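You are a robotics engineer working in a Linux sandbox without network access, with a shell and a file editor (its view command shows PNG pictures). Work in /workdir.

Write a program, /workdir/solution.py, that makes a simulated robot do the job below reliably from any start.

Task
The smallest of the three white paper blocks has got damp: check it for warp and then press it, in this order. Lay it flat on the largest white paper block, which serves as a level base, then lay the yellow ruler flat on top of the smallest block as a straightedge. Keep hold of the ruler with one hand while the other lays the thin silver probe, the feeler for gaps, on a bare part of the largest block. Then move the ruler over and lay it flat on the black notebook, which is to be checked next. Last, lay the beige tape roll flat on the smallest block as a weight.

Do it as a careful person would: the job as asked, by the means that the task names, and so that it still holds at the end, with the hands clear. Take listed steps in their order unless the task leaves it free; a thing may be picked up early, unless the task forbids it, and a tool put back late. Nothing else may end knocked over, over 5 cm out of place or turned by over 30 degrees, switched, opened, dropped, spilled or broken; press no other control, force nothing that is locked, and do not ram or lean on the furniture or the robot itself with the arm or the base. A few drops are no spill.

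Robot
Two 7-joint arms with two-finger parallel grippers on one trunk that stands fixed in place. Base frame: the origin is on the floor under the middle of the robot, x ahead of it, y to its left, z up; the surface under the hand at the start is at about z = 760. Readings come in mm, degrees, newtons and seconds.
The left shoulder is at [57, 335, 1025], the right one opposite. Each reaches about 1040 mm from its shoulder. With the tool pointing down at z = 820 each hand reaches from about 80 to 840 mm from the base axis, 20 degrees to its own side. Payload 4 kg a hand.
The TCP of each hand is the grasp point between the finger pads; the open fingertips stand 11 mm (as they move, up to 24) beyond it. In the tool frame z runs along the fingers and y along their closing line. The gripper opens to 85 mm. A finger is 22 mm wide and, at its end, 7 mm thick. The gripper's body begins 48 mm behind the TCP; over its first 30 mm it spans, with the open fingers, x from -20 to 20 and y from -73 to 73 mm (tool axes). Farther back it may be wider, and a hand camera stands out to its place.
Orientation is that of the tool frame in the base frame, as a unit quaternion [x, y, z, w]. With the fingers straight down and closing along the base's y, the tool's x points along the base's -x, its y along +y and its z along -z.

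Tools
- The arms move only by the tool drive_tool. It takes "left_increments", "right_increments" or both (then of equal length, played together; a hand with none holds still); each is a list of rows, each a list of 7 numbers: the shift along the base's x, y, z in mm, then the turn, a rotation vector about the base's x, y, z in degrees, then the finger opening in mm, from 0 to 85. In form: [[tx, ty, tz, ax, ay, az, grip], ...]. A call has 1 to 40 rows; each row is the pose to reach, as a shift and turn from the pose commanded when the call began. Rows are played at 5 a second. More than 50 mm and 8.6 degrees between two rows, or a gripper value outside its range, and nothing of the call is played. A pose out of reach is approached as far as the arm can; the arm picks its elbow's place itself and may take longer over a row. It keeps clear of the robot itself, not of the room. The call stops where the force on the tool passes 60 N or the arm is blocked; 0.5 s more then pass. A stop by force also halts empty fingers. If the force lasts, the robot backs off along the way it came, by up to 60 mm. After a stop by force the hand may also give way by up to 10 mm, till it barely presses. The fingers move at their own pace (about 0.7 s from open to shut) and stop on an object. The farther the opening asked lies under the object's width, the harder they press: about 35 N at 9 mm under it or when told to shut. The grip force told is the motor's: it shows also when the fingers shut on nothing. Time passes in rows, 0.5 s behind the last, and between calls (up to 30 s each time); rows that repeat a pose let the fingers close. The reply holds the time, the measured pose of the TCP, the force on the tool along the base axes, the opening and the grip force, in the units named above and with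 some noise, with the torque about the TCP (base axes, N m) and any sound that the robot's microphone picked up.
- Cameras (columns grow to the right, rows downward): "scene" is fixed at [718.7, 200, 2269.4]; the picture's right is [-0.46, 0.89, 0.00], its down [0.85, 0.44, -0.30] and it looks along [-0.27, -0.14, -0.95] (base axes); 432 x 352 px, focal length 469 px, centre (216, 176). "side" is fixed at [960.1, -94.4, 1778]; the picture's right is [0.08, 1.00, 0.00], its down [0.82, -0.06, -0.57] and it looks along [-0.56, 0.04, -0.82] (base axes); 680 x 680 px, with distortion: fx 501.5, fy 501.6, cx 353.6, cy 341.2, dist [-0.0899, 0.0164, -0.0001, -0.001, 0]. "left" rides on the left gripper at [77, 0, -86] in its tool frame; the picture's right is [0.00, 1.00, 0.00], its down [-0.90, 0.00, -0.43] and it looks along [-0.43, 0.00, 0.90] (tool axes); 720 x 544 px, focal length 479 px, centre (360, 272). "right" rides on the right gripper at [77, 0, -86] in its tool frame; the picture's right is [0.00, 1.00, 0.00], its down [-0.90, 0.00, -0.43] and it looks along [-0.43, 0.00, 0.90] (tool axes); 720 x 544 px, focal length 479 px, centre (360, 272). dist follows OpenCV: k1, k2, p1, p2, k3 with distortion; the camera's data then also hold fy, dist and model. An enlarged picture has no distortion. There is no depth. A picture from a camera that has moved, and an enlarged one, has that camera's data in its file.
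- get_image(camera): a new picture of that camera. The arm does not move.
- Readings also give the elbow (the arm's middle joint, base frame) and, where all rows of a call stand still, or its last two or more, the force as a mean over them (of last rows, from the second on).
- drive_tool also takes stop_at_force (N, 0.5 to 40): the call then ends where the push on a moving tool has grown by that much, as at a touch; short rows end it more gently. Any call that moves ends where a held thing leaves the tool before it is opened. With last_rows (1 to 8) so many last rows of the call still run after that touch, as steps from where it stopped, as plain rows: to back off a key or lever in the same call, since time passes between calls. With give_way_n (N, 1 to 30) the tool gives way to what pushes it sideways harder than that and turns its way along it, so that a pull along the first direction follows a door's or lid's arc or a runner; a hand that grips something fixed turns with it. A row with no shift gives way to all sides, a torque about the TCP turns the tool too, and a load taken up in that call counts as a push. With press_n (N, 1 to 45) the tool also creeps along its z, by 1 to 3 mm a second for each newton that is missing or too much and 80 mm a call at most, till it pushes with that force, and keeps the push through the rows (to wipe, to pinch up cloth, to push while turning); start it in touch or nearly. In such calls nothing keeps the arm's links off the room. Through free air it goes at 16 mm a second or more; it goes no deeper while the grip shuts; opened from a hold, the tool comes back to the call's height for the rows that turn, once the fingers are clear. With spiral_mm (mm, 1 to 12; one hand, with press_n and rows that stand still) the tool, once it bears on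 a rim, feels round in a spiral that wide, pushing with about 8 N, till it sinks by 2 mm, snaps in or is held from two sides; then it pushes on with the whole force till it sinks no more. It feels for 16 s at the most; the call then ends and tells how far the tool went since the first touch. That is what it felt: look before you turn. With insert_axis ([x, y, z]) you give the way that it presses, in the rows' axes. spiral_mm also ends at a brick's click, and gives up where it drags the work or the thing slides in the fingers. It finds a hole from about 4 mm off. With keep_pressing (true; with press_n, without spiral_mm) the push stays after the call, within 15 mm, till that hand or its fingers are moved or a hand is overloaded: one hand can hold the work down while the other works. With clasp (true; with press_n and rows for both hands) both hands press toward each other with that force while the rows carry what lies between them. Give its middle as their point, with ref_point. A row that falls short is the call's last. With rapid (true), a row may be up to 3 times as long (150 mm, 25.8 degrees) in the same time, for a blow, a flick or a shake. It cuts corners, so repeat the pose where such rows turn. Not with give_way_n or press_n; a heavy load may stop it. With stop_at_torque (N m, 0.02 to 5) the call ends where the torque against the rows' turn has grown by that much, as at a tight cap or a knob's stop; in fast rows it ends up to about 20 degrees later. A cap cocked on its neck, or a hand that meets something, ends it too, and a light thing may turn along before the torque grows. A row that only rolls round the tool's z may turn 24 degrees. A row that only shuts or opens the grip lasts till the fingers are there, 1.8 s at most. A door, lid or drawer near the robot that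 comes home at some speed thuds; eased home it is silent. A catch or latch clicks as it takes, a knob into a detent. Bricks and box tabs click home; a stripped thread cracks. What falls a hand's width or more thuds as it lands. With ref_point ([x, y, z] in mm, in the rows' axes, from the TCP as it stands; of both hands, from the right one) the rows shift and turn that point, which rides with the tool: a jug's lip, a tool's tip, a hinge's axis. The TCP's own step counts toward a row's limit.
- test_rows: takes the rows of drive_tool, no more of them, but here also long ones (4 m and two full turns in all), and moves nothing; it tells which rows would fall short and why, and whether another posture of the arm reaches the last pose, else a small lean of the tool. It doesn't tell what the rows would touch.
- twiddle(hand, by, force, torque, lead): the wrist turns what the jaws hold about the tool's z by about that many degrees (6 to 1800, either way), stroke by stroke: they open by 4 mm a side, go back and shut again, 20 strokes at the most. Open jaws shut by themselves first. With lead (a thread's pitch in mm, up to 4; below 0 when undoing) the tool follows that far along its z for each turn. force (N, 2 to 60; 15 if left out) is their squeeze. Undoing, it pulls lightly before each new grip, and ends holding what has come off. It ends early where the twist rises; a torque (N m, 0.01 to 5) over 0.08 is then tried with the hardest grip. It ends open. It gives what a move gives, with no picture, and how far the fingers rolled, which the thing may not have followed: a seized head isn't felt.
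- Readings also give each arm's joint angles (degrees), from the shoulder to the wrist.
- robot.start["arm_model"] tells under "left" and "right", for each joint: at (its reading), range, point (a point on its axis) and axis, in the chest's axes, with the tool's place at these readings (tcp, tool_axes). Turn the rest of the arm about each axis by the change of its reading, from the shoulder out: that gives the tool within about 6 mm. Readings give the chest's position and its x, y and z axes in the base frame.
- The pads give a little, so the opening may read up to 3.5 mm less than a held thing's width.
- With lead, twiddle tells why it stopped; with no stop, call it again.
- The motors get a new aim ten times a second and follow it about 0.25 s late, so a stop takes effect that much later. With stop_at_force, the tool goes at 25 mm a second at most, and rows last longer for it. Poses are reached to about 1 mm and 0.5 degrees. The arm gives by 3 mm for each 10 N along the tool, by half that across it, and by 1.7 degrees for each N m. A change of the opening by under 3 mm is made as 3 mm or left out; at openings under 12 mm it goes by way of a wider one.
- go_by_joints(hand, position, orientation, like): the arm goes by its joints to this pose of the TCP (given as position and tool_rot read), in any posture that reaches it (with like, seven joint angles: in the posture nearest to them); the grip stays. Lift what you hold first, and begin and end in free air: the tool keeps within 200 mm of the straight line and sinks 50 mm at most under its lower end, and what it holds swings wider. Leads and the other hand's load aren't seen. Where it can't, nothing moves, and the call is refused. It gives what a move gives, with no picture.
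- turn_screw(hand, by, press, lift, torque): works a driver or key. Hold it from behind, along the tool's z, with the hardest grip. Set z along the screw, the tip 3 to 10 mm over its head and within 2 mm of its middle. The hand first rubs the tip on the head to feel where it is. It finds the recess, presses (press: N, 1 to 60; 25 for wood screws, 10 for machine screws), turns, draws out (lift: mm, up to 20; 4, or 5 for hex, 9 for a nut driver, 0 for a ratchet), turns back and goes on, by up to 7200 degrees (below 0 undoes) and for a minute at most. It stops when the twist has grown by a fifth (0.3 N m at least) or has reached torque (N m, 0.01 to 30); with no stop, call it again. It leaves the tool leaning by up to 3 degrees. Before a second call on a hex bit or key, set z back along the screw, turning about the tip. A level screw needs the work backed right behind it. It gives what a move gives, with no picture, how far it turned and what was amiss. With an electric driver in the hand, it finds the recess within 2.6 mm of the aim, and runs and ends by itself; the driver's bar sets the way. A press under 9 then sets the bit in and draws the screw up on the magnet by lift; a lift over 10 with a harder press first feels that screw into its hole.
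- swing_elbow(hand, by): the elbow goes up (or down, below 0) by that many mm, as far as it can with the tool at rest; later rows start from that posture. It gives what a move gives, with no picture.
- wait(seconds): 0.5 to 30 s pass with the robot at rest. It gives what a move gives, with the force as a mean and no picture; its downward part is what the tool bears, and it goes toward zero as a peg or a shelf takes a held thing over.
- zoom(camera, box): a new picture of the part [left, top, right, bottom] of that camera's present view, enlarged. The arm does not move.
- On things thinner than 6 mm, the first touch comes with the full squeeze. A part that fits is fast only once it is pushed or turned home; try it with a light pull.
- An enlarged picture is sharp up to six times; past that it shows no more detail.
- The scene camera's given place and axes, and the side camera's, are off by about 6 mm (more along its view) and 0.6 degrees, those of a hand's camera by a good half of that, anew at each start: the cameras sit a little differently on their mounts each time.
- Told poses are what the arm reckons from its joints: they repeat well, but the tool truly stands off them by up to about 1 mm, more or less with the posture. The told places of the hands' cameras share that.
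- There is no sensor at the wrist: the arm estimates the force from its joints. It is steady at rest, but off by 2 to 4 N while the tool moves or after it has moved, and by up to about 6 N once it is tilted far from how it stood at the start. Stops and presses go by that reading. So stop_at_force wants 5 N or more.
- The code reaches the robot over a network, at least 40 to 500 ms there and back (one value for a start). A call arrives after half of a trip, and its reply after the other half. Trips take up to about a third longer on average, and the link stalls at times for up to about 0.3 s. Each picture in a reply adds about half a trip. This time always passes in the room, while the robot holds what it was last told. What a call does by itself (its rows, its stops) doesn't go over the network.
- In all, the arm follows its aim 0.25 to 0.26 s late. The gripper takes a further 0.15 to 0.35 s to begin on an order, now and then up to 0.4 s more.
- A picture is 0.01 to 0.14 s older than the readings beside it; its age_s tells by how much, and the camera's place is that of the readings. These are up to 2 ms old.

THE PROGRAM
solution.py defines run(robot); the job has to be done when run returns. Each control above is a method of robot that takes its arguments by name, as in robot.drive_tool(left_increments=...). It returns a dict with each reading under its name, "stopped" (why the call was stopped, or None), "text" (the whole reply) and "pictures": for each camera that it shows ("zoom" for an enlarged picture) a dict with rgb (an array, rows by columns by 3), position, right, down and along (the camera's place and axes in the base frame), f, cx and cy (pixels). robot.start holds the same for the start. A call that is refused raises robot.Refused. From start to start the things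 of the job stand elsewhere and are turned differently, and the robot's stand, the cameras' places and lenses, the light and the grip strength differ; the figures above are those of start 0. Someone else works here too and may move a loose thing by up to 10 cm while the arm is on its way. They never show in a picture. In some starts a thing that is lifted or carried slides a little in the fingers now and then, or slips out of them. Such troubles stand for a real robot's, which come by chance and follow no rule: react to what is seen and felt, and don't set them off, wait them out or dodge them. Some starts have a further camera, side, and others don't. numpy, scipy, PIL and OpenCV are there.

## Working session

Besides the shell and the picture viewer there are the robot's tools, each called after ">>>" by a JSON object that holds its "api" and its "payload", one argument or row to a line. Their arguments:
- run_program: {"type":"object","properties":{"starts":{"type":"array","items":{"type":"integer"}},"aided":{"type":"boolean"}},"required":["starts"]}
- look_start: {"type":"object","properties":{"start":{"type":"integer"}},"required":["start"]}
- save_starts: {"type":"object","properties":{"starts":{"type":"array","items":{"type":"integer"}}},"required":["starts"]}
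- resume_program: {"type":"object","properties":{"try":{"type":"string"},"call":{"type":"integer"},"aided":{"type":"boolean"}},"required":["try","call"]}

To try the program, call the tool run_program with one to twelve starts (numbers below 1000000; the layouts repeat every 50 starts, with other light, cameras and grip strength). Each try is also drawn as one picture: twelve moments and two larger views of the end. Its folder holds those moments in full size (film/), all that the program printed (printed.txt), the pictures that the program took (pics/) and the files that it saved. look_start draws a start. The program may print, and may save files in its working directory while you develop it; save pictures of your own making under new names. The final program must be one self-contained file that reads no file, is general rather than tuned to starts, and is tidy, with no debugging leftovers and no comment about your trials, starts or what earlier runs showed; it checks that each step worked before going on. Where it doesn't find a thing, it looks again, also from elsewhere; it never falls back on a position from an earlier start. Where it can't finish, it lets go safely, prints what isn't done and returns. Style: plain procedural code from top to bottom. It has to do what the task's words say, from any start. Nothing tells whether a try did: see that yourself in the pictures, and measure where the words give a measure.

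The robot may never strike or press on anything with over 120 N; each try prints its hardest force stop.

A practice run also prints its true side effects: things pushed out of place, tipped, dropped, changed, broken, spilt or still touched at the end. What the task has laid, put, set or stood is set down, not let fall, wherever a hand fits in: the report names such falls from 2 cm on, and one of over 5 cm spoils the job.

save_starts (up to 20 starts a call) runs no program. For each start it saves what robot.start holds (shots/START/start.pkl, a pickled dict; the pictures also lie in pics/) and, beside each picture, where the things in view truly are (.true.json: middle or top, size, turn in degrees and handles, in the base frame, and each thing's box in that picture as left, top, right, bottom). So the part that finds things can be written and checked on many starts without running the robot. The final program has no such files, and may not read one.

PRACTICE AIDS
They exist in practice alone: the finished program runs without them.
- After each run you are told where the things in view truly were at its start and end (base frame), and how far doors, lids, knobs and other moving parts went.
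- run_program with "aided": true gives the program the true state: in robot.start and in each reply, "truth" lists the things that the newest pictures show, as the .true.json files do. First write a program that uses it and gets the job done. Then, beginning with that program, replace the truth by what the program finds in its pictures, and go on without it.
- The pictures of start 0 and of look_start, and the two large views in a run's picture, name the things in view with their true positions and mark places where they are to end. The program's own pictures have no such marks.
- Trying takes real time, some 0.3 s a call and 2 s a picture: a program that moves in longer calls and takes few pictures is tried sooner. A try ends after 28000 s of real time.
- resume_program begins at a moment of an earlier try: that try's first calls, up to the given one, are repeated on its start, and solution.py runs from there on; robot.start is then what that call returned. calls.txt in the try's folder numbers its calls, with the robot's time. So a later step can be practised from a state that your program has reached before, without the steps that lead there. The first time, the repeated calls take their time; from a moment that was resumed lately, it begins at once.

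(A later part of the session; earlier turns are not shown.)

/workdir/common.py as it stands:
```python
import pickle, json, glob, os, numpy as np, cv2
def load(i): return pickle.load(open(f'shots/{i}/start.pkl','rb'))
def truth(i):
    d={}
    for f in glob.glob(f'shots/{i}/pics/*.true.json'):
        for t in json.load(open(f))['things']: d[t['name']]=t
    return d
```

View /workdir/v/scene0.png

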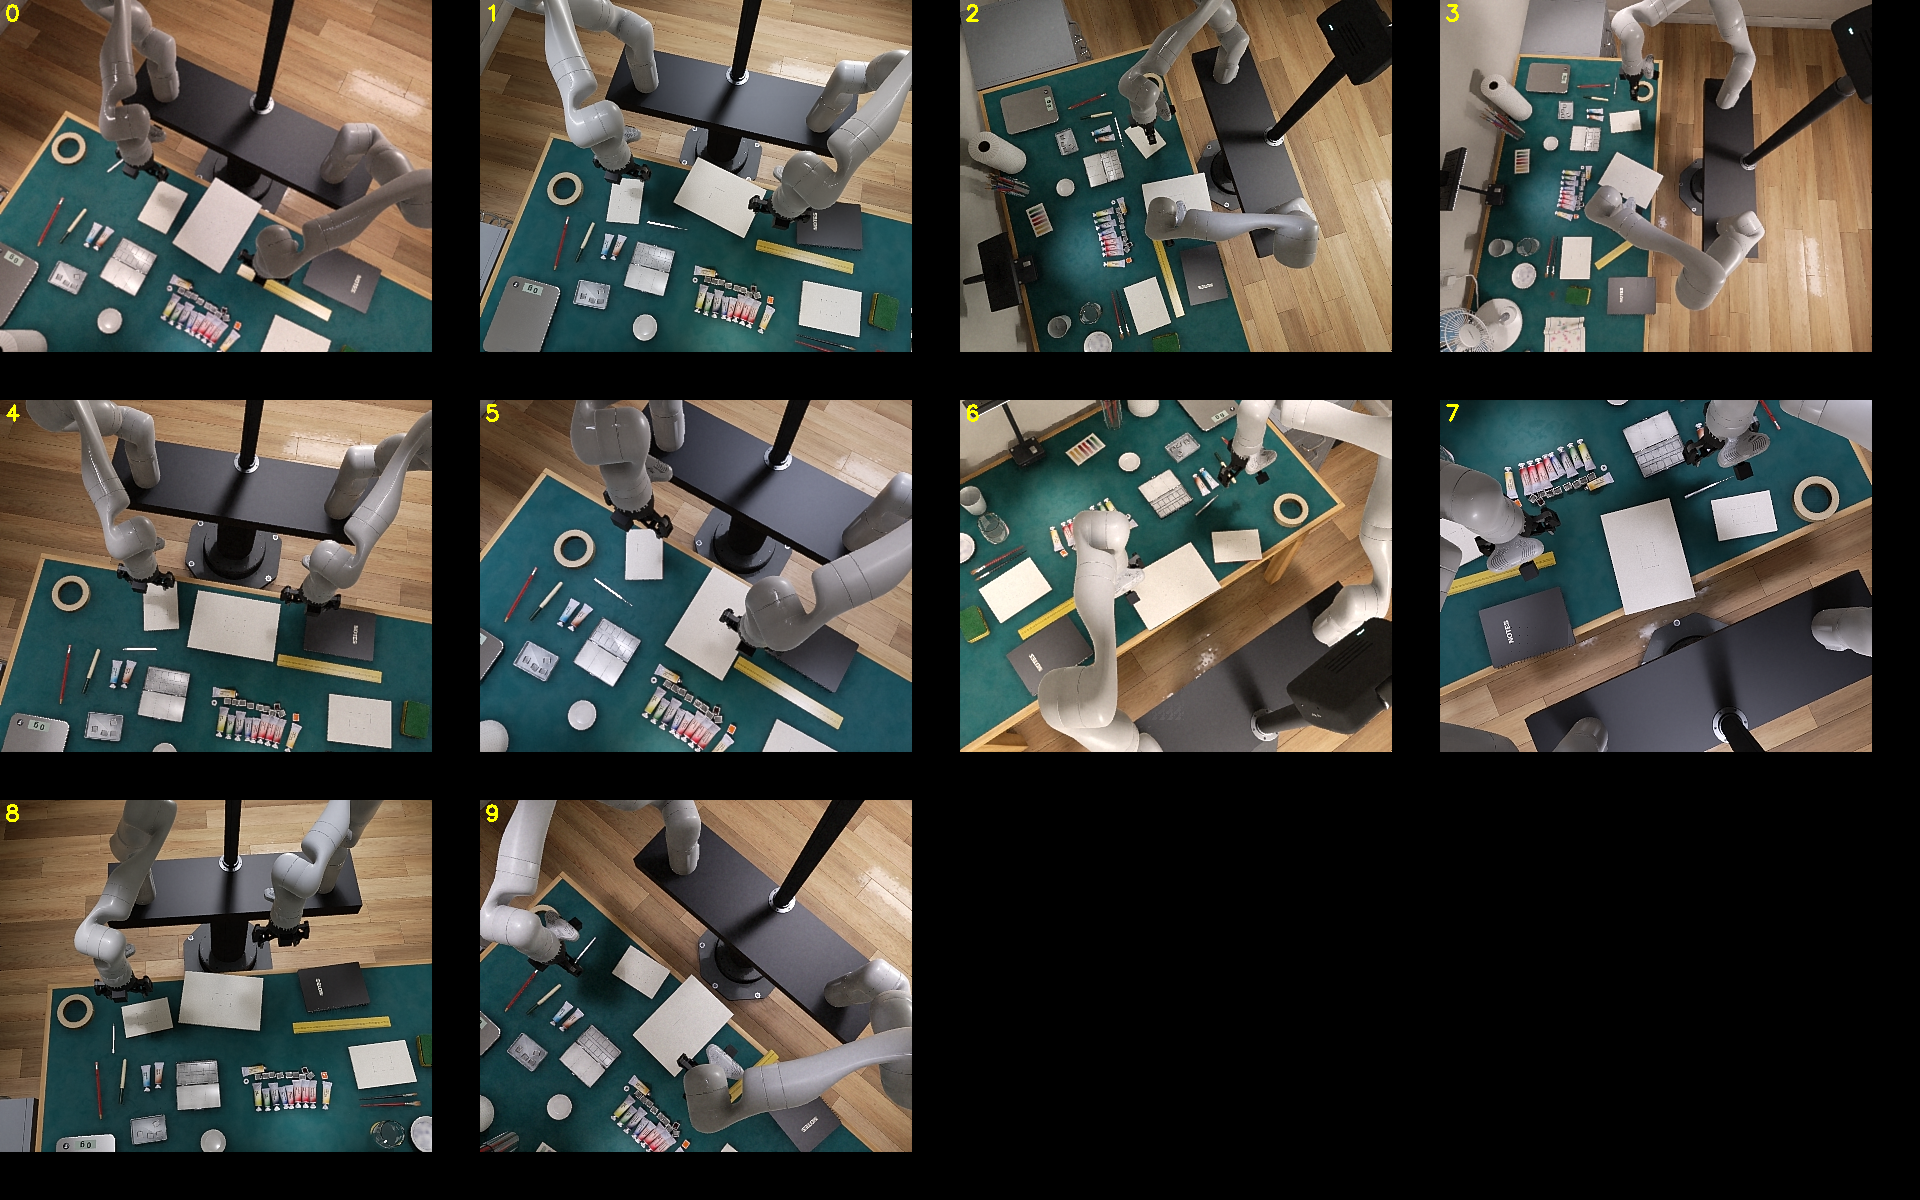

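```bash
cd /workdir; python3 -c "
from common import *
for cam in ['left','right']:
    ims=[]
    for i in range(1,17):
        im=cv2.resize(load(i)['pictures'][cam]['rgb'][:,:,::-1],(480,363),interpolation=cv2.INTER_AREA)
        cv2.putText(im,str(i),(5,20),0,0.7,(0,255,255),2); ims.append(im)
    cv2.imwrite(f'v/{cam}.png',np.vstack([np.hstack(ims[r*4:r*4+4]) for r in range(4)]))
for i in range(30):
    p=load(i)['pictures']; print(i,[(p[c]['f'],p[c]['cx'],p[c]['cy'],p[c]['rgb'].shape[:2],'dist' in p[c]) for c in ['left','right','scene']])
"
```

```text
0 [(479.0, 360.0, 272.0, (544, 720), False), (479.0, 360.0, 272.0, (544, 720), False), (469.3, 216.0, 176.0, (352, 432), False)]
1 [(479.0, 360.0, 272.0, (544, 720), False), (479.0, 360.0, 272.0, (544, 720), False), (348.0, 216.0, 176.0, (352, 432), False)]
2 [(479.0, 360.0, 272.0, (544, 720), False), (479.0, 360.0, 272.0, (544, 720), False), (364.1, 216.0, 176.0, (352, 432), False)]
3 [(479.0, 360.0, 272.0, (544, 720), False), (479.0, 360.0, 272.0, (544, 720), False), (251.7, 216.0, 176.0, (352, 432), False)]
4 [(479.0, 360.0, 272.0, (544, 720), False), (479.0, 360.0, 272.0, (544, 720), False), (483.6, 216.0, 176.0, (352, 432), False)]
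5 [(479.0, 360.0, 272.0, (544, 720), False), (479.0, 360.0, 272.0, (544, 720), False), (391.0, 216.0, 176.0, (352, 432), False)]
6 [(479.0, 360.0, 272.0, (544, 720), False), (479.0, 360.0, 272.0, (544, 720), False), (483.6, 216.0, 176.0, (352, 432), False)]
7 [(479.0, 360.0, 272.0, (544, 720), False), (479.0, 360.0, 272.0, (544, 720), False), (460.2, 216.0, 176.0, (352, 432), False)]
8 [(479.0, 360.0, 272.0, (544, 720), False), (479.0, 360.0, 272.0, (544, 720), False), (457.8, 216.0, 176.0, (352, 432), False)]
9 [(479.0, 360.0, 272.0, (544, 720), False), (479.0, 360.0, 272.0, (544, 720), False), (393.9, 216.0, 176.0, (352, 432), False)]
10 [(479.0, 360.0, 272.0, (544, 720), False), (479.0, 360.0, 272.0, (544, 720), False), (446.4, 216.0, 176.0, (352, 432), False)]
11 [(479.0, 360.0, 272.0, (544, 720), False), (479.0, 360.0, 272.0, (544, 720), False), (373.3, 216.0, 176.0, (352, 432), False)]
12 [(479.0, 360.0, 272.0, (544, 720), False), (479.0, 360.0, 272.0, (544, 720), False), (482.6, 216.0, 176.0, (352, 432), False)]
13 [(479.0, 360.0, 272.0, (544, 720), False), (479.0, 360.0, 272.0, (544, 720), False), (379.3, 216.0, 176.0, (352, 432), False)]
14 [(479.0, 360.0, 272.0, (544, 720), False), (479.0, 360.0, 272.0, (544, 720), False), (399.4, 216.0, 176.0, (352, 432), False)]
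15 [(479.0, 360.0, 272.0, (544, 720), False), (479.0, 360.0, 272.0, (544, 720), False), (353.4, 216.0, 176.0, (352, 432), False)]
16 [(479.0, 360.0, 272.0, (544, 720), False), (479.0, 360.0, 272.0, (544, 720), False), (281.2, 216.0, 176.0, (352, 432), False)]
17 [(479.0, 360.0, 272.0, (544, 720), False), (479.0, 360.0, 272.0, (544, 720), False), (405.1, 216.0, 176.0, (352, 432), False)]
18 [(479.0, 360.0, 272.0, (544, 720), False), (479.0, 360.0, 272.0, (544, 720), False), (269.8, 216.0, 176.0, (352, 432), False)]
19 [(479.0, 360.0, 272.0, (544, 720), False), (479.0, 360.0, 272.0, (544, 720), False), (335.9, 216.0, 176.0, (352, 432), False)]
20 [(479.0, 360.0, 272.0, (544, 720), False), (479.0, 360.0, 272.0, (544, 720), False), (483.6, 216.0, 176.0, (352, 432), False)]
21 [(479.0, 360.0, 272.0, (544, 720), False), (479.0, 360.0, 272.0, (544, 720), False), (283.9, 216.0, 176.0, (352, 432), False)]
22 [(479.0, 360.0, 272.0, (544, 720), False), (479.0, 360.0, 272.0, (544, 720), False), (281.5, 216.0, 176.0, (352, 432), False)]
23 [(479.0, 360.0, 272.0, (544, 720), False), (479.0, 360.0, 272.0, (544, 720), False), (358.5, 216.0, 176.0, (352, 432), False)]
24 [(479.0, 360.0, 272.0, (544, 720), False), (479.0, 360.0, 272.0, (544, 720), False), (483.6, 216.0, 176.0, (352, 432), False)]
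25 [(479.0, 360.0, 272.0, (544, 720), False), (479.0, 360.0, 272.0, (544, 720), False), (281.1, 216.0, 176.0, (352, 432), False)]
26 [(479.0, 360.0, 272.0, (544, 720), False), (479.0, 360.0, 272.0, (544, 720), False), (483.6, 216.0, 176.0, (352, 432), False)]
27 [(479.0, 360.0, 272.0, (544, 720), False), (479.0, 360.0, 272.0, (544, 720), False), (265.6, 216.0, 176.0, (352, 432), False)]
28 [(479.0, 360.0, 272.0, (544, 720), False), (479.0, 360.0, 272.0, (544, 720), False), (444.0, 216.0, 176.0, (352, 432), False)]
29 [(479.0, 360.0, 272.0, (544, 720), False), (479.0, 360.0, 272.0, (544, 720), False), (340.7, 216.0, 176.0, (352, 432), False)]
```

View /workdir/v/right.png

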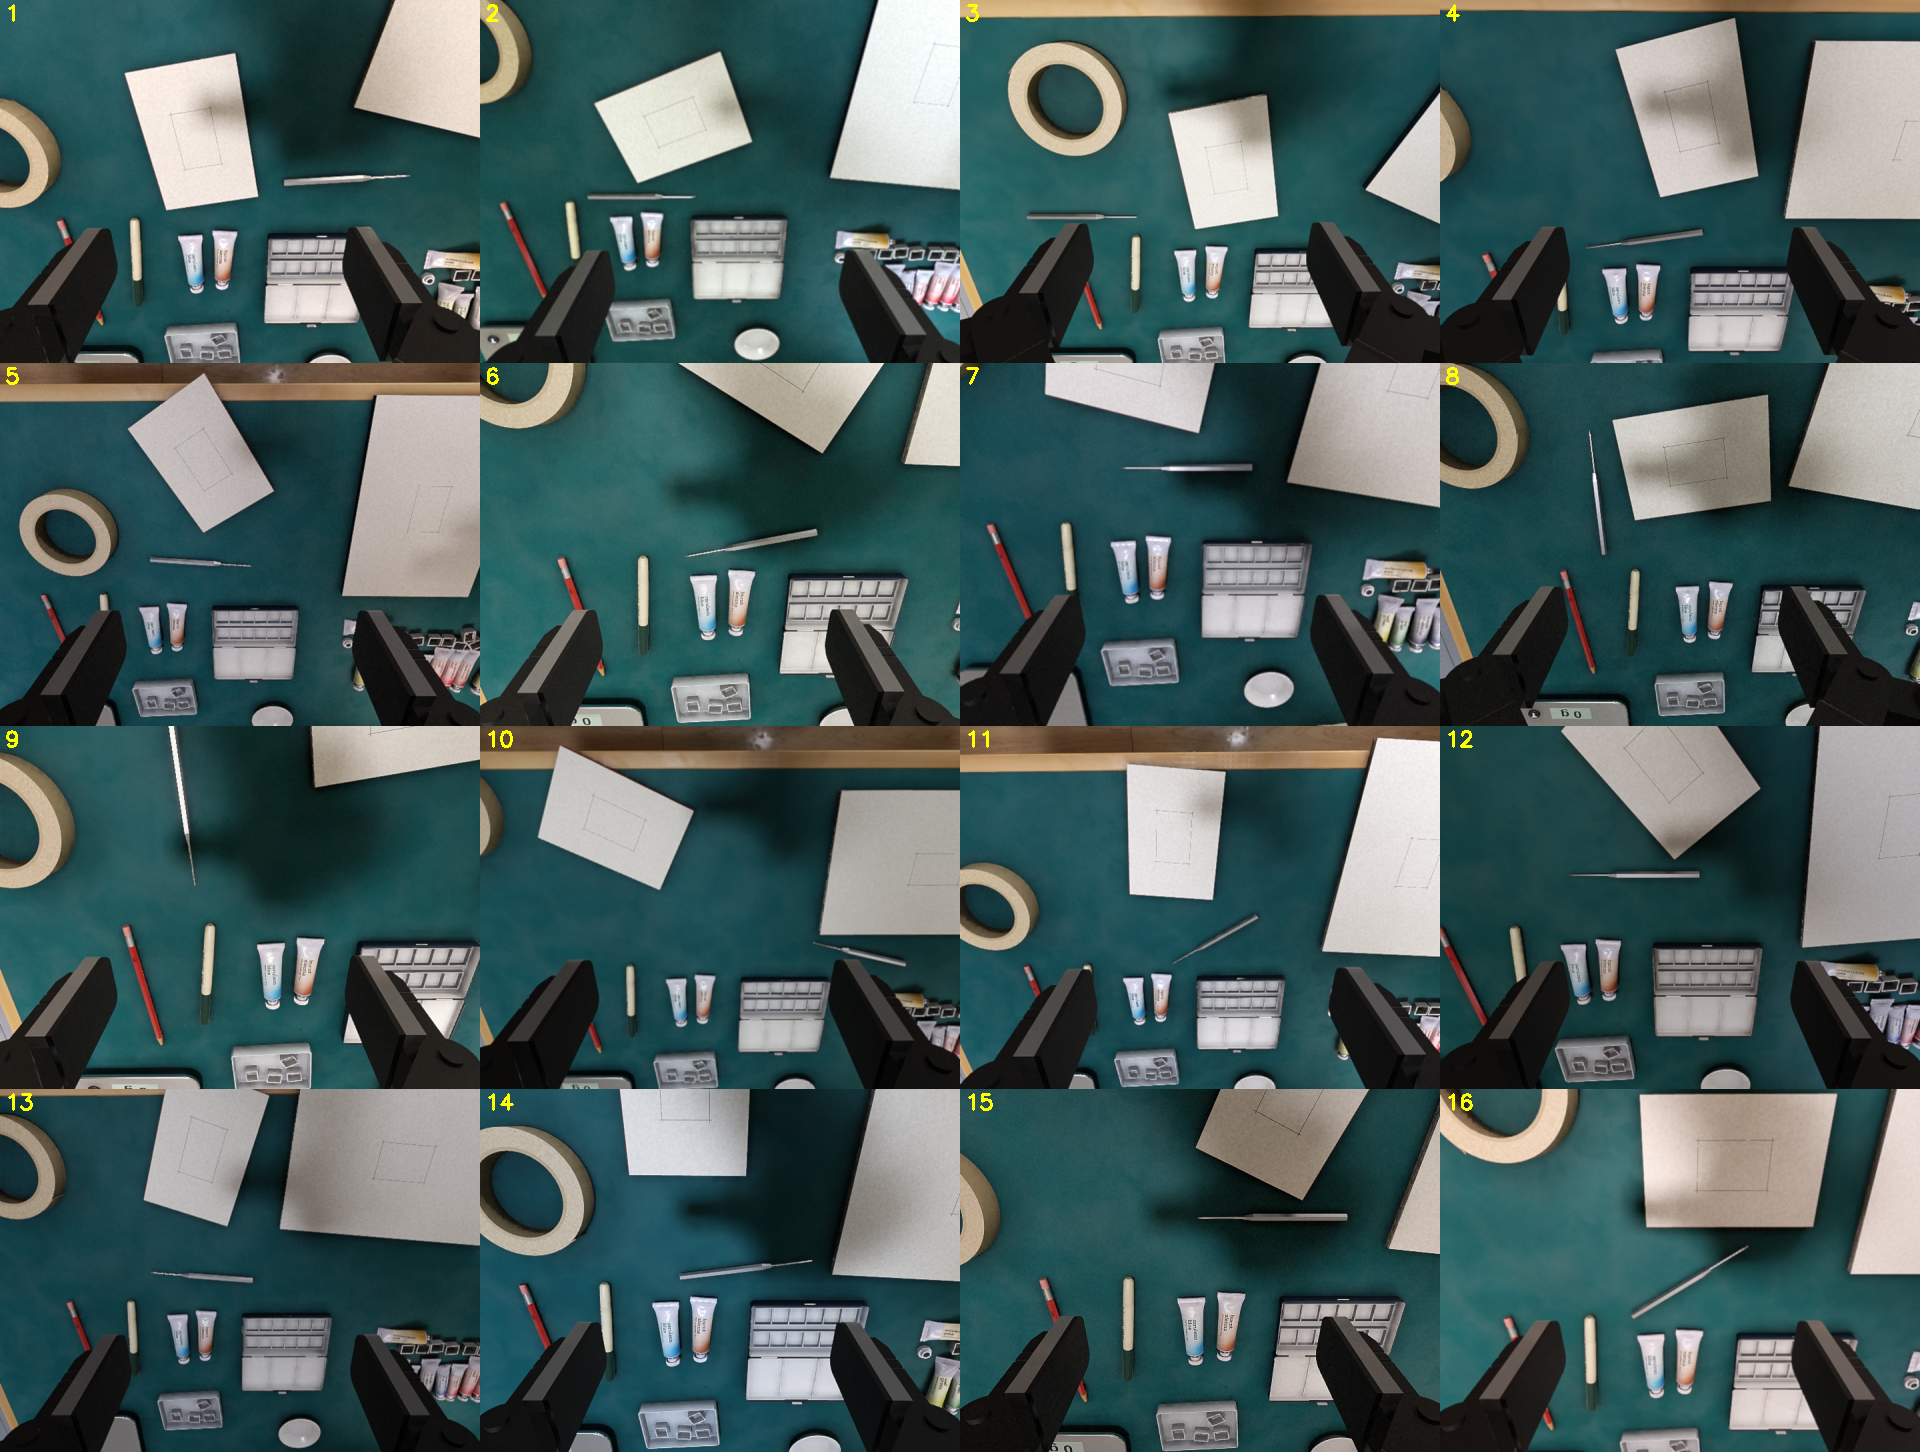

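View /workdir/v/left.png

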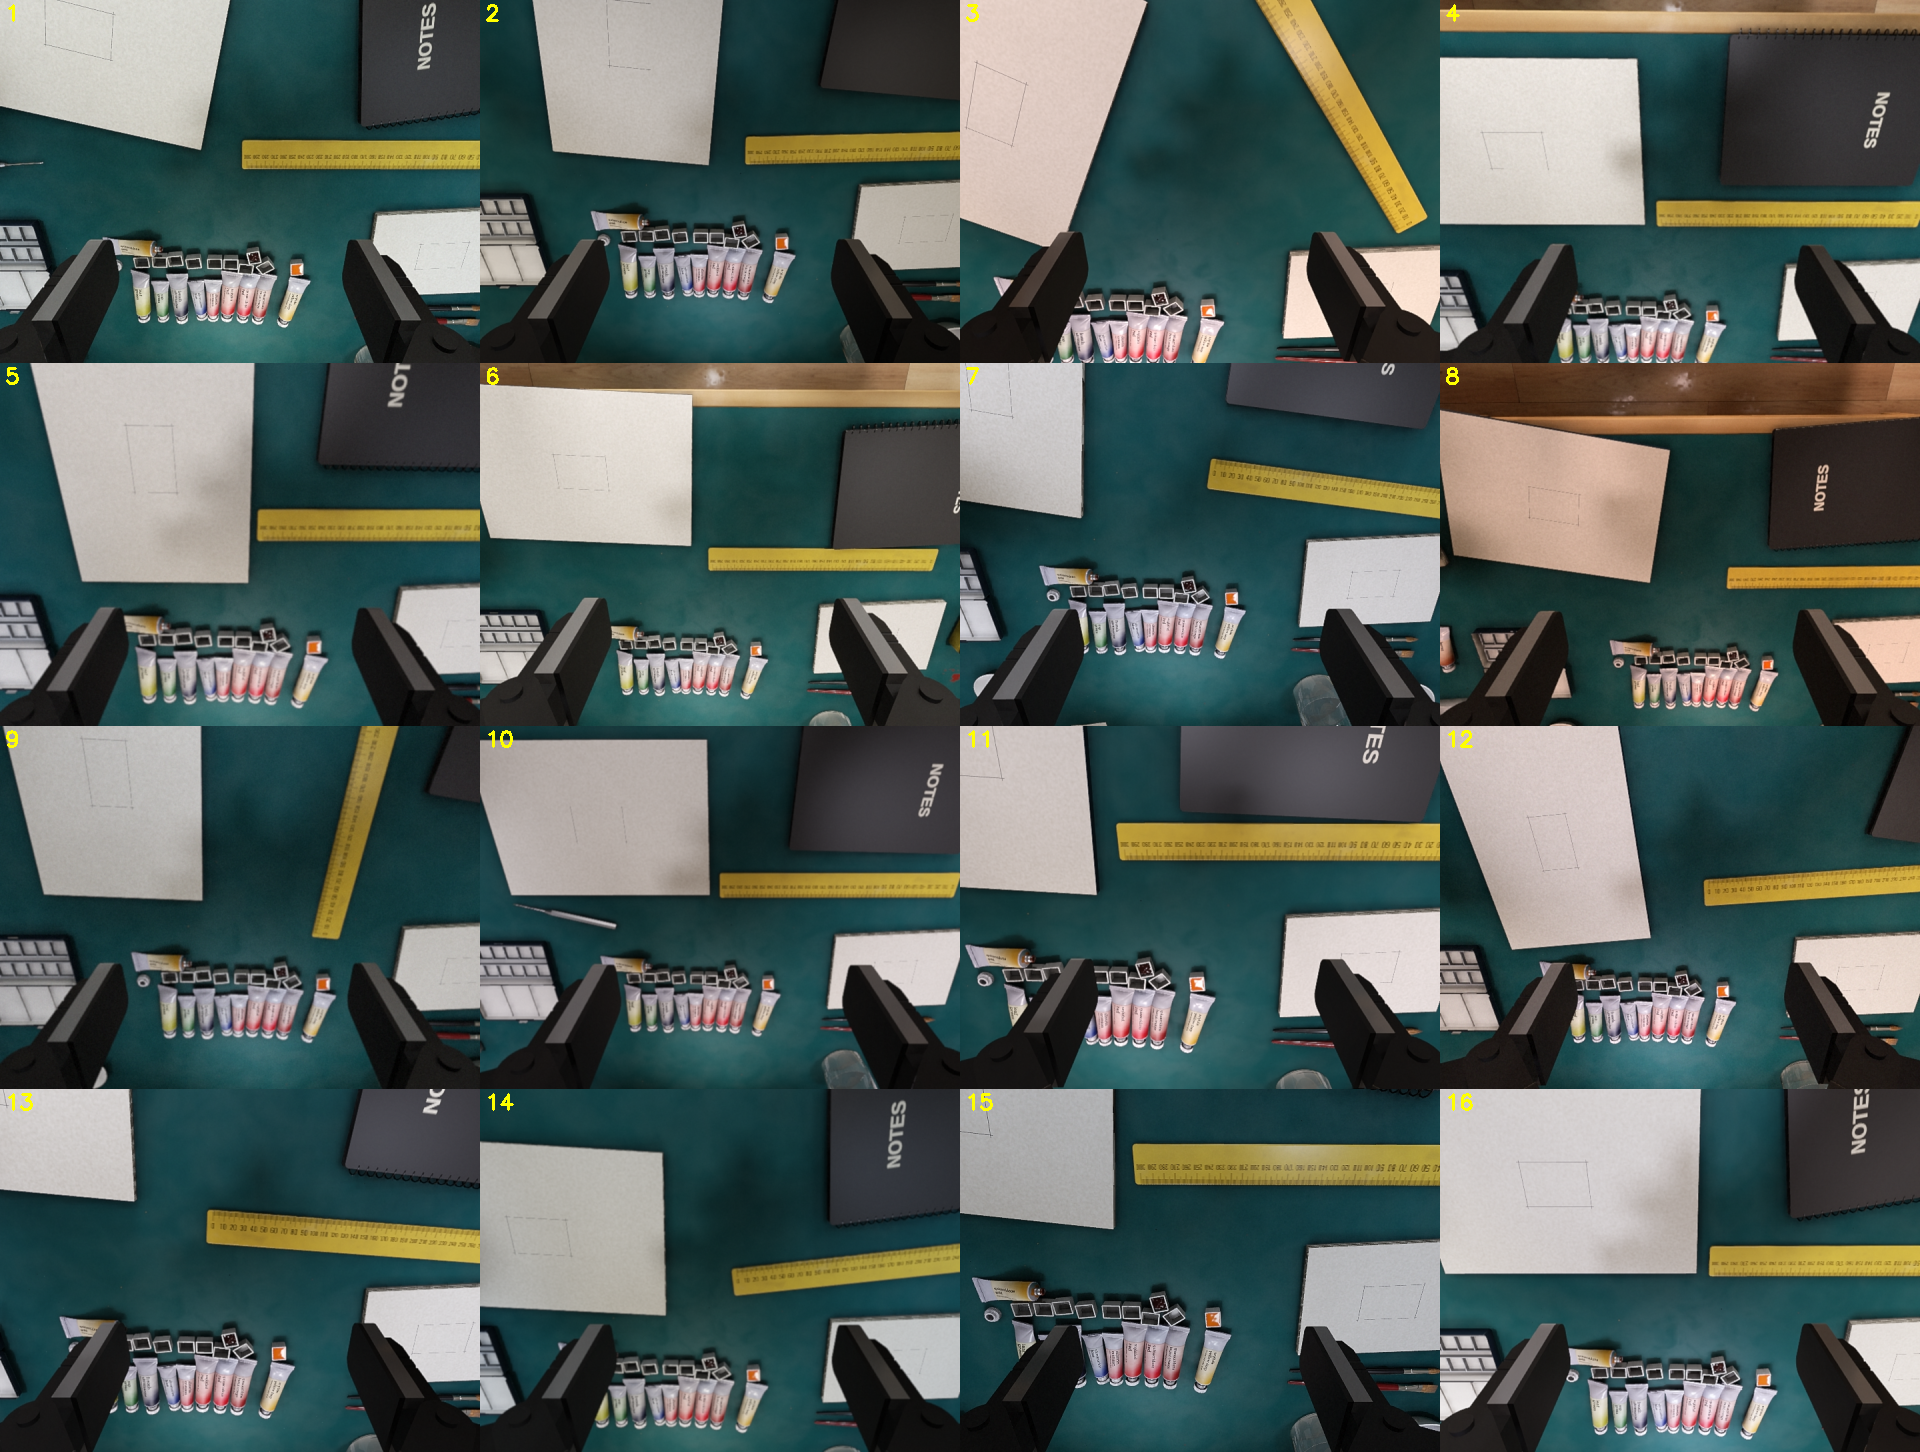

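```bash
cd /workdir; cat > base.py <<'E'
import numpy as np, cv2, time
from scipy.spatial.transform import Rotation as Rot
S={}
def note(r):
    S['r']=r; return r
def pose(h):
    r=S['r']; return np.array(r[h+'_position'],float), Rot.from_quat(r[h+'_tool_rot'])
def down(yaw, lean=0):
    return Rot.from_euler('z',yaw,degrees=True)*Rot.from_euler('y',180+lean,degrees=True)
def go(robot, step=45, turn=8, hold=0, **kw):
    t={h:kw.pop(h) for h in ('left','right') if h in kw}
    n=1; d={}
    for h,(p,R,g) in t.items():
        p0,R0=pose(h); dp=np.array(p)-p0; dr=(R*R0.inv()).as_rotvec(degrees=True) if R is not None else np.zeros(3)
        d[h]=(dp,dr,g); n=max(n,int(np.ceil(np.linalg.norm(dp)/step)),int(np.ceil(np.linalg.norm(dr)/turn)))
    a={h+'_increments':[[*map(float,dp*min(1,(i+1)/n)),*map(float,dr*min(1,(i+1)/n)),g] for i in range(n+hold)] for h,(dp,dr,g) in d.items()}
    return note(robot.drive_tool(**a,**kw))
def show(tag,hs=('left','right')):
    r=S['r']; print(tag,'t',r['time'],'stop',r['stopped'],*[f"| {h[0]} {r[h+'_position']} F{r[h+'_contact_force']} T{r[h+'_ft_torque']} gap {r[h+'_finger_gap']} gf {r[h+'_grip_force']}" for h in hs])
E
cat base.py > solution.py; cat >> solution.py <<'E'
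def run(robot):
    note(robot.start)
    print([t['name'] for t in robot.start['truth']] if isinstance(robot.start['truth'],list) else robot.start['truth'].keys())
    r=go(robot,right=([540,-250,830],down(0),85),left=([450,300,1050],down(0),85))
    print(r['text']); print(r.keys(), r['pictures'].keys())
    for g in (85,70,55,40,25,12,0):
        go(robot,right=([540,-250,800],down(0),g),hold=4); show(f'g{g}',['right'])
        r=go(robot,right=([540,-250,760],down(0),g),step=2,stop_at_force=6); show(' touch',['right'])
        if g==85: print(r['text'])
        r=note(robot.wait(seconds=0.5)); show(' wait',['right'])
        if g==85:
            r=note(robot.drive_tool(right_increments=[[0,0,0,0,0,0,g]]*2)); show(' zero',['right'])
        r=note(robot.drive_tool(right_increments=[[0,0,10,0,0,0,g]]*3)); show(' up10',['right'])
    r=robot.get_image(camera='right'); print(r['text'], r.keys())
    r=robot.test_rows(left_increments=[[100,-600,-270,0,0,0,85]]); print(r)
E
```

```text
(no output)
```

>>> {"api": "run_program", "payload": {
  "starts": [0],
  "aided": true
}}

```text
start 0: the program ran to its end; ended at 52 s after 32 calls; force stops 0; side effects: none; picture: runs/003_start0/film.png
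truly, at the start (base frame, mm): postcard block middle [447.0, -120.0, 765.0], turned 1.0 degrees; large paper block middle [415.0, 67.0, 765.0], turned 175.0 degrees; ruler middle [510.0, 350.0, 761.0], turned -90.0 degrees; stirring probe middle [363.0, -321.0, 764.0], turned 160.0 degrees; notebook middle [379.0, 493.0, 766.0], turned 1.0 degrees; masking tape middle [420.0, -501.0, 772.0], turned 104.0 degrees; quinacridone gold half pan middle [648.0, 210.0, 765.0], turned 12.0 degrees; quinacridone burnt orange half pan middle [664.0, 225.0, 765.0], turned -55.0 degrees; arylide yellow deep half pan middle [667.0, 267.0, 765.0], turned 4.0 degrees; naphthol red half pan middle [658.0, 180.0, 765.0], turned -92.0 degrees; quinacridone red half pan middle [666.0, 200.0, 765.0], turned -98.0 degrees; alizarin crimson half pan middle [658.0, 159.0, 765.0], turned -91.0 degrees; ultramarine blue half pan middle [657.0, 132.0, 765.0], turned -84.0 degrees; french ultramarine half pan middle [653.0, 108.0, 765.0], turned -84.0 degrees; quinacridone burnt orange tube middle [717.0, 222.0, 768.0], turned -97.0 degrees; quinacridone red tube middle [714.0, 200.0, 768.0], turned -97.0 degrees
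truly, at the end (base frame, mm): postcard block middle [447.0, -120.0, 765.0], turned 1.0 degrees; large paper block middle [415.0, 67.0, 765.0], turned 175.0 degrees; ruler middle [510.0, 350.0, 761.0], turned -90.0 degrees; stirring probe middle [363.0, -321.0, 764.0], turned 160.0 degrees; notebook middle [379.0, 493.0, 766.0], turned 1.0 degrees; masking tape middle [420.0, -501.0, 772.0], turned 104.0 degrees; burnt sienna tube middle [628.0, -238.0, 768.0], turned -94.0 degrees; cerulean blue tube middle [634.0, -275.0, 768.0], turned -87.0 degrees; burnt sienna tube cap middle [665.0, -240.0, 770.0], turned -94.0 degrees; fine marker middle [634.0, -347.0, 765.0], turned -96.0 degrees; cerulean blue tube cap middle [671.0, -273.0, 770.0], turned -87.0 degrees; palette tin middle [630.0, -120.0, 767.0], turned -90.0 degrees; marker cap middle [684.0, -351.0, 765.0], turned -96.0 degrees; pencil middle [660.0, -420.0, 764.0], turned 6.0 degrees; palette tin lid middle [703.0, -120.0, 766.0], turned to 182.0 degrees (shut 0.0, open 182.0); blank half pan middle [770.0, -248.0, 766.0], turned -60.0 degrees
truly, parts that move: palette tin lid turns from 0 (shut) to 182 (open) degrees: 182 at the start, 182 to 182 on the way, 182 at the end
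w 1: the arm would meet the other arm; short by 158.0 mm and 0.0 degrees; no clear posture reaches the last pose from here)', 'truth': [{'name': 'postcard block', 'centre': [447.0, -120.0, 765.0], 'size': [150.0, 105.0, 10.0], 'yaw': 1.0, 'tilt': 0, 'foot_top_z': [760.0, 770.0]}, {'name': 'large paper block', 'centre': [415.0, 67.0, 765.0], 'size': [260.0, 180.0, 10.0], 'yaw': 175.0, 'tilt': 0, 'foot_top_z': [760.0, 770.0]}, {'name': 'ruler', 'centre': [510.0, 350.0, 761.0], 'size': [312.0, 34.0, 3.0], 'yaw': -90.0, 'tilt': 0, 'foot_top_z': [760.0, 763.0]}, {'name': 'stirring probe', 'centre': [363.0, -321.0, 764.0], 'size': [140.0, 6.0, 7.0], 'yaw': 160.0, 'tilt': 0, 'foot_top_z': [760.0, 767.0]}, {'name': 'notebook', 'centre': [379.0, 493.0, 766.0], 'size': [155.0, 210.0, 13.0], 'yaw': 1.0, 'tilt': 0, 'foot_top_z': [760.0, 773.0]}, {'name': 'masking tape', 'centre': [420.0, -501.0, 772.0], 'size': [112.0, 112.0, 25.0], 'yaw': 104.0, 'tilt': 0, 'foot_top_z': [760.0, 785.0]}, {'name': 'burnt sienna tube', 'centre': [628.0, -238.0, 768.0], 'size': [29.0, 19.0, 77.0], 'yaw': -94.0, 'tilt': 86, 'foot_top_z': [756.0, 780.0]}, {'name': 'cerulean blue tube', 'centre': [634.0, -275.0, 768.0], 'size': [29.0, 19.0, 77.0], 'yaw': -87.0, 'tilt': 86, 'foot_top_z': [756.0, 780.0]}, {'name': 'burnt sienna tube cap', 'centre': [665.0, -240.0, 770.0], 'size': [16.0, 16.0, 8.0], 'yaw': -94.0, 'tilt': 86, 'foot_top_z': [762.0, 779.0]}, {'name': 'fine marker', 'centre': [634.0, -347.0, 765.0], 'size': [11.0, 11.0, 123.0], 'yaw': -96.0, 'tilt': 90, 'foot_top_z': [758.0, 773.0]}, {'name': 'cerulean blue tube cap', 'centre': [671.0, -273.0, 770.0], 'size': [16.0, 16.0, 8.0], 'yaw': -87.0, 'tilt': 86, 'foot_top_z': [762.0, 779.0]}, {'name': 'palette tin', 'centre': [630.0, -120.0, 767.0], 'size':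 [128.0, 71.0, 14.0], 'yaw': -90.0, 'tilt': 0, 'foot_top_z': [760.0, 774.0]}, {'name': 'marker cap', 'centre': [684.0, -351.0, 765.0], 'size': [11.0, 13.0, 47.0], 'yaw': -96.0, 'tilt': 90, 'foot_top_z': [757.0, 773.0]}, {'name': 'pencil', 'centre': [660.0, -420.0, 764.0], 'size': [172.0, 8.0, 8.0], 'yaw': 6.0, 'tilt': 0, 'foot_top_z': [760.0, 768.0]}, {'name': 'palette tin lid', 'centre': [703.0, -120.0, 766.0], 'moves': 'turns', 'axis': [0.0, 1.0, 0.0], 'pivot': [666.0, -120.0, 774.0], 'now': 182.0, 'shut_open': [0.0, 182.0]}, {'name': 'blank half pan', 'centre': [770.0, -248.0, 766.0], 'size': [19.0, 16.0, 10.0], 'yaw': -60.0, 'tilt': 0, 'foot_top_z': [761.0, 771.0]}], 'pictures': {}}
```

```bash
cd /workdir; ls runs/003_start0 runs/003_start0/pics | head -40; cut -c1-330 runs/003_start0/printed.txt | grep -v "joint angles\|elbow\|chest"; head -5 runs/003_start0/calls.txt | cut -c1-300
```

```text
runs/003_start0:
calls.txt
film
film.png
pics
printed.txt
solution.py

runs/003_start0/pics:
000_left.json
000_left.png
000_right.json
000_right.png
000_scene.json
000_scene.png
000_side.json
000_side.png
038_right.json
038_right.png
['postcard block', 'large paper block', 'ruler', 'stirring probe', 'notebook', 'masking tape', 'quinacridone gold half pan', 'quinacridone burnt orange half pan', 'arylide yellow deep half pan', 'naphthol red half pan', 'quinacridone red half pan', 'alizarin crimson half pan', 'ultramarine blue half pan', 'french ultramarine hal
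time: 2.0
left_position: [449.6, 300.2, 1050.1]
left_tool_rot: [0.0, 1.0, -0.001, 0.002]
left_contact_force: [-2.7, -1.3, -1.6]
left_ft_torque: [0.32, -0.48, -0.14]
left_finger_gap: 85.1
left_grip_force: 0.1
right_position: [540.5, -250.5, 829.8]
right_tool_rot: [0.0, 1.0, 0.001, -0.001]
right_contact_force: [-1.9, 2.2, -1.3]
right_ft_torque: [-0.43, -0.31, 0.01]
right_finger_gap: 85.1
right_grip_force: 0.0
left joints allow a turn about the tool's z of: [60.0, -350.0]
right joints allow a turn about the tool's z of: [360.0, -60.0]
g85 t 3.6 stop None | r [539.7, -249.3, 799.9] F[-0.2, 2.4, -1.2] T[-0.48, -0.02, -0.11] gap 85.1 gf 0.0
 touch t 7.7 stop stopped in row 18 (right hand): the force on the tool changed by as much as was asked; the commanded pose now lies on the row's line, as far along as the tool got | r [540.0, -249.7, 770.7] F[-1.9, 2.3, 1.1] T[-0.41, -0.33, 0.01] gap 85.1 gf 0.6
time: 7.7
left_position: [449.9, 300.1, 1049.9]
left_tool_rot: [0.0, 1.0, 0.0, 0.001]
left_contact_force: [-2.6, -1.0, -0.8]
left_ft_torque: [0.21, -0.47, -0.15]
left_finger_gap: 85.1
left_grip_force: 0.1
right_position: [540.0, -249.7, 770.7]
right_tool_rot: [0.0, 1.0, 0.0, 0.0]
right_contact_force: [-1.9, 2.3, 1.1]
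right_ft_torque: [-0.41, -0.33, 0.01]
right_finger_gap: 85.1
right_grip_force: 0.6
right joints allow a turn about the tool's z of: [360.0, -60.0]
stopped in row 18 (right hand): the force on the tool changed by as much as was asked; the commanded pose now lies on the row's line, as far along as the tool got
 wait t 8.8 stop None | r [540.2, -249.9, 770.8] F[-1.4, 2.2, 0.4] T[-0.42, -0.3, 0.02] gap 85.1 gf 0.2
 zero t 9.9 stop None | r [540.2, -249.8, 770.8] F[-1.4, 2.2, 0.3] T[-0.43, -0.32, 0.01] gap 85.1 gf 0.2
 up10 t 11.1 stop None | r [539.5, -249.8, 780.4] F[-1.1, -0.3, -2.2] T[-0.02, -0.15, -0.22] gap 85.1 gf 0.1
g70 t 12.7 stop None | r [540.2, -250.5, 800.6] F[-0.7, 1.3, -3.6] T[-0.31, -0.22, -0.03] gap 70.4 gf 0.0
 touch t 16.1 stop stopped in row 14 (right hand): the force on the tool changed by as much as was asked; the commanded pose now lies on the row's line, as far along as the tool got | r [540.5, -250.5, 776.2] F[-1.9, 2.0, 0.5] T[-0.46, -0.28, 0.02] gap 70.4 gf 0.1
 wait t 17.2 stop None | r [540.5, -250.4, 776.2] F[-1.8, 2.1, 0.3] T[-0.47, -0.28, 0.02] gap 70.4 gf 0.1
 up10 t 18.4 stop None | r [539.9, -249.9, 786.1] F[-0.7, 3.7, -1.5] T[-0.58, -0.09, -0.01] gap 70.4 gf 0.0
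g55 t 20.1 stop None | r [540.4, -250.1, 800.1] F[-1.2, 2.1, -1.6] T[-0.34, -0.19, -0.09] gap 55.2 gf 0.0
 touch t 23.1 stop stopped in row 12 (right hand): the force on the tool changed by as much as was asked; the commanded pose now lies on the row's line, as far along as the tool got | r [540.3, -250.6, 779.9] F[-1.1, 1.2, 0.9] T[-0.28, -0.23, 0.04] gap 55.2 gf 0.2
 wait t 24.2 stop None | r [540.3, -250.5, 779.9] F[-1.3, 1.4, 0.8] T[-0.31, -0.23, 0.04] gap 55.2 gf 0.4
 up10 t 25.4 stop None | r [539.8, -250.0, 789.7] F[-1.4, 1.9, -3.9] T[-0.39, -0.19, -0.14] gap 55.2 gf 0.1
g40 t 27.0 stop None | r [540.1, -249.5, 799.8] F[-0.2, 1.2, -1.7] T[-0.34, -0.06, -0.09] gap 40.3 gf 0.0
 touch t 29.9 stop stopped in row 12 (right hand): the force on the tool changed by as much as was asked; the commanded pose now lies on the row's line, as far along as the tool got | r [539.5, -250.1, 782.2] F[-1.5, 2.6, 1.2] T[-0.53, -0.19, -0.02] gap 40.3 gf 0.0
 wait t 31.0 stop None | r [539.6, -250.0, 782.3] F[-1.4, 2.6, 0.6] T[-0.52, -0.17, -0.02] gap 40.3 gf 0.0
 up10 t 32.2 stop None | r [540.1, -250.5, 792.3] F[-0.1, 2.0, -3.3] T[-0.37, -0.04, -0.11] gap 40.3 gf 0.1
g25 t 33.8 stop None | r [540.4, -250.0, 799.7] F[-0.5, 2.3, -2.0] T[-0.44, -0.09, -0.1] gap 25.3 gf 0.1
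 touch t 36.6 stop stopped in row 11 (right hand): the force on the tool changed by as much as was asked; the commanded pose now lies on the row's line, as far along as the tool got | r [539.5, -250.1, 783.8] F[-0.6, 1.7, -0.2] T[-0.32, -0.13, 0.03] gap 25.3 gf 0.0
 wait t 37.7 stop None | r [539.7, -250.1, 783.8] F[-0.2, 1.7, -1.1] T[-0.32, -0.12, 0.03] gap 25.3 gf 0.0
 up10 t 38.9 stop None | r [539.8, -250.1, 793.7] F[-0.4, 3.4, -2.1] T[-0.46, -0.05, -0.02] gap 25.3 gf 0.1
g12 t 40.5 stop None | r [540.2, -249.2, 799.8] F[-1.7, 1.9, -2.5] T[-0.37, -0.25, -0.01] gap 12.5 gf 0.0
 touch t 43.2 stop stopped in row 11 (right hand): the force on the tool changed by as much as was asked; the commanded pose now lies on the row's line, as far along as the tool got | r [539.6, -249.9, 784.2] F[-3.4, 1.0, -0.7] T[-0.14, -0.33, -0.06] gap 12.5 gf 0.0
 wait t 44.3 stop None | r [539.9, -250.0, 784.2] F[-3.1, 1.1, -1.4] T[-0.16, -0.34, -0.06] gap 12.5 gf 0.1
 up10 t 45.5 stop None | r [540.0, -249.9, 794.5] F[-1.2, 1.2, -2.3] T[-0.29, -0.17, -0.12] gap 12.5 gf 0.1
g0 t 47.1 stop None | r [539.6, -249.8, 799.6] F[-0.9, 0.8, -1.3] T[-0.25, -0.18, -0.1] gap 0.0 gf 26.1
 touch t 49.7 stop stopped in row 10 (right hand): the force on the tool changed by as much as was asked; the commanded pose now lies on the row's line, as far along as the tool got | r [539.8, -250.2, 783.9] F[-0.6, 2.9, 1.3] T[-0.52, -0.17, 0.07] gap 0.0 gf 25.4
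 wait t 50.8 stop None | r [539.8, -250.2, 783.9] F[-0.7, 3.1, 1.2] T[-0.52, -0.16, 0.07] gap 0.0 gf 25.9
 up10 t 52.0 stop None | r [540.0, -250.2, 794.2] F[-0.3, 1.8, -1.2] T[-0.34, -0.04, -0.07] gap 0.0 gf 26.0
taken dict_keys(['stopped', 'text', 'taken', 'truth', 'pictures'])
{'stopped': None, 'text': 'left hand would fall short: row 1 (row 1: the arm would meet the other arm; short by 158.0 mm and 0.0 degrees; no clear posture reaches the last pose from here)', 'left hand would fall short': 'row 1 (row 1: the arm would meet the other arm; short by 158.0 mm and 0.0 degrees; no clear posture reaches t
1 2.0 s drive_tool
2 3.6 s drive_tool
3 7.7 s drive_tool
4 8.8 s wait
5 9.9 s drive_tool
```

```bash
cd /workdir; cat base.py > solution.py; cat >> solution.py <<'E'
def tr(robot,name):
    r=robot.get_image(camera='side')
    return [t for t in r['truth'] if t['name']==name][0]
def clasp_pose(c,phi,half,lean,side,z):
    u=np.array([np.cos(np.radians(phi)),np.sin(np.radians(phi)),0])
    R=Rot.from_euler('z',phi-90,degrees=True)*Rot.from_euler('x',-side*lean,degrees=True)*Rot.from_euler('y',180,degrees=True)
    inner=R.apply([0,-side*7.5,24]); outer=R.apply([0,side*7.5,24])
    p=np.array([c[0],c[1],0])+side*half*u-inner; p[2]=z-outer[2]
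    return p,R
def run(robot):
    note(robot.start)
    T={t['name']:t for t in robot.start['truth']}
    c=np.array(T['postcard block']['centre']); phi=91
    for lean in (0,5,10,15,20,25):
        a={}
        for h,s in (('left',1),('right',-1)):
            p,R=clasp_pose(c,phi,50,lean,s,761.5); p0,R0=pose(h)
            a[h+'_increments']=[[*(p-p0+s*np.array([0,60,0])),*(R*R0.inv()).as_rotvec(degrees=True),0],[*(p-p0),*(R*R0.inv()).as_rotvec(degrees=True),0]]
        print(lean,robot.test_rows(**a)['text'])
    lean=15
    def both(c,half,z,**kw):
        return go(robot,left=(*clasp_pose(c,phi,half,lean,1,z),0),right=(*clasp_pose(c,phi,half,lean,-1,z),0),**kw)
    both(c,80,860); show('above')
    both(c,62,775); show('low')
    r=both(c,62,761.5,step=5); show('down'); print(r['text'])
    robot.get_image(camera='left'); robot.get_image(camera='right')
    z=[[0,0,0,0,0,0,0]]
    r=note(robot.drive_tool(left_increments=z*15,right_increments=z*15,clasp=True,press_n=15)); show('clasp'); print(r['text'].splitlines()[-2:])
    r=note(robot.wait(seconds=1)); show('wait')
    print(tr(robot,'postcard block'))
    rows=[[0,0,5*i,0,0,0,0] for i in range(1,6)]
    r=note(robot.drive_tool(left_increments=rows,right_increments=rows,clasp=True,press_n=15)); show('lift'); print(r['text'].splitlines()[-2:])
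    r=note(robot.wait(seconds=1)); show('wait')
    print(tr(robot,'postcard block')); robot.get_image(camera='left'); robot.get_image(camera='right')
    mid=(pose('left')[0]+pose('right')[0])/2
    d=np.array([380,67,0])-c; 
    rows=[[d[0]*i/12,d[1]*i/12,0,0,0,-6*i/12,0] for i in range(1,13)]
    r=note(robot.drive_tool(left_increments=rows,right_increments=rows,clasp=True,press_n=15,ref_point=list(mid-pose('right')[0]))); show('carry'); print(r['text'].splitlines()[-2:])
    print(tr(robot,'postcard block'))
    rows=[[0,0,-3*i,0,0,0,0] for i in range(1,6)]
    r=note(robot.drive_tool(left_increments=rows,right_increments=rows,clasp=True,press_n=15)); show('lower'); print(r['text'].splitlines()[-2:])
    print(tr(robot,'postcard block'))
    r=note(robot.drive_tool(left_increments=[[0,3*i,0,0,0,0,0] for i in range(1,6)],right_increments=[[0,-3*i,0,0,0,0,0] for i in range(1,6)])); show('release')
    r=note(robot.drive_tool(left_increments=[[0,0,40,0,0,0,0]],right_increments=[[0,0,40,0,0,0,0]])); show('up')
    print(tr(robot,'postcard block'))
    print('.'*3000)
E
```

```text
(no output)
```

>>> {"api": "run_program", "payload": {
  "starts": [0],
  "aided": true
}}

```text
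start 0: the program ran to its end; ended at 23 s after 26 calls; force stops 0; side effects: none; picture: runs/004_start0/film.png
truly, at the start (base frame, mm): postcard block middle [447.0, -120.0, 765.0], turned 1.0 degrees; large paper block middle [415.0, 67.0, 765.0], turned 175.0 degrees; ruler middle [510.0, 350.0, 761.0], turned -90.0 degrees; stirring probe middle [363.0, -321.0, 764.0], turned 160.0 degrees; notebook middle [379.0, 493.0, 766.0], turned 1.0 degrees; masking tape middle [420.0, -501.0, 772.0], turned 104.0 degrees; quinacridone gold half pan middle [648.0, 210.0, 765.0], turned 12.0 degrees; quinacridone burnt orange half pan middle [664.0, 225.0, 765.0], turned -55.0 degrees; arylide yellow deep half pan middle [667.0, 267.0, 765.0], turned 4.0 degrees; naphthol red half pan middle [658.0, 180.0, 765.0], turned -92.0 degrees; quinacridone red half pan middle [666.0, 200.0, 765.0], turned -98.0 degrees; alizarin crimson half pan middle [658.0, 159.0, 765.0], turned -91.0 degrees; ultramarine blue half pan middle [657.0, 132.0, 765.0], turned -84.0 degrees; french ultramarine half pan middle [653.0, 108.0, 765.0], turned -84.0 degrees; quinacridone burnt orange tube middle [717.0, 222.0, 768.0], turned -97.0 degrees; quinacridone red tube middle [714.0, 200.0, 768.0], turned -97.0 degrees
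truly, at the end (base frame, mm): postcard block middle [379.0, 67.0, 775.0], turned -4.0 degrees; large paper block middle [415.0, 67.0, 765.0], turned 175.0 degrees; ruler middle [510.0, 350.0, 761.0], turned -90.0 degrees; stirring probe middle [363.0, -321.0, 764.0], turned 160.0 degrees; notebook middle [379.0, 493.0, 766.0], turned 1.0 degrees; masking tape middle [420.0, -501.0, 772.0], turned 104.0 degrees; quinacridone gold tube middle [634.0, 56.0, 766.0], turned 3.0 degrees; french ultramarine half pan middle [653.0, 108.0, 765.0], turned -84.0 degrees; ultramarine blue half pan middle [657.0, 132.0, 765.0], turned -84.0 degrees; quinacridone gold half pan middle [648.0, 210.0, 765.0], turned 12.0 degrees; sap green half pan middle [655.0, 88.0, 765.0], turned -92.0 degrees; alizarin crimson half pan middle [658.0, 159.0, 765.0], turned -91.0 degrees; naphthol red half pan middle [658.0, 180.0, 765.0], turned -92.0 degrees; leaf green half pan middle [655.0, 65.0, 765.0], turned -88.0 degrees; palette tin middle [630.0, -120.0, 767.0], turned -90.0 degrees; quinacridone red half pan middle [666.0, 200.0, 765.0], turned -98.0 degrees
....................................................................................................................................................................................................................................................................................................................................................................................................................................................................................................................................................................................................................................................................................................................................................................................................................................................................................................................................................................................................................................................................................................................................................................................................................................................................................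...............................................................................................................................................................................................................................................................................................................................................................................................................................................................................................................................................................................................................................................................................................................................................................................................................................................................................................................................................................................................................................................................................................................................................................................................................................................................................................................
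```

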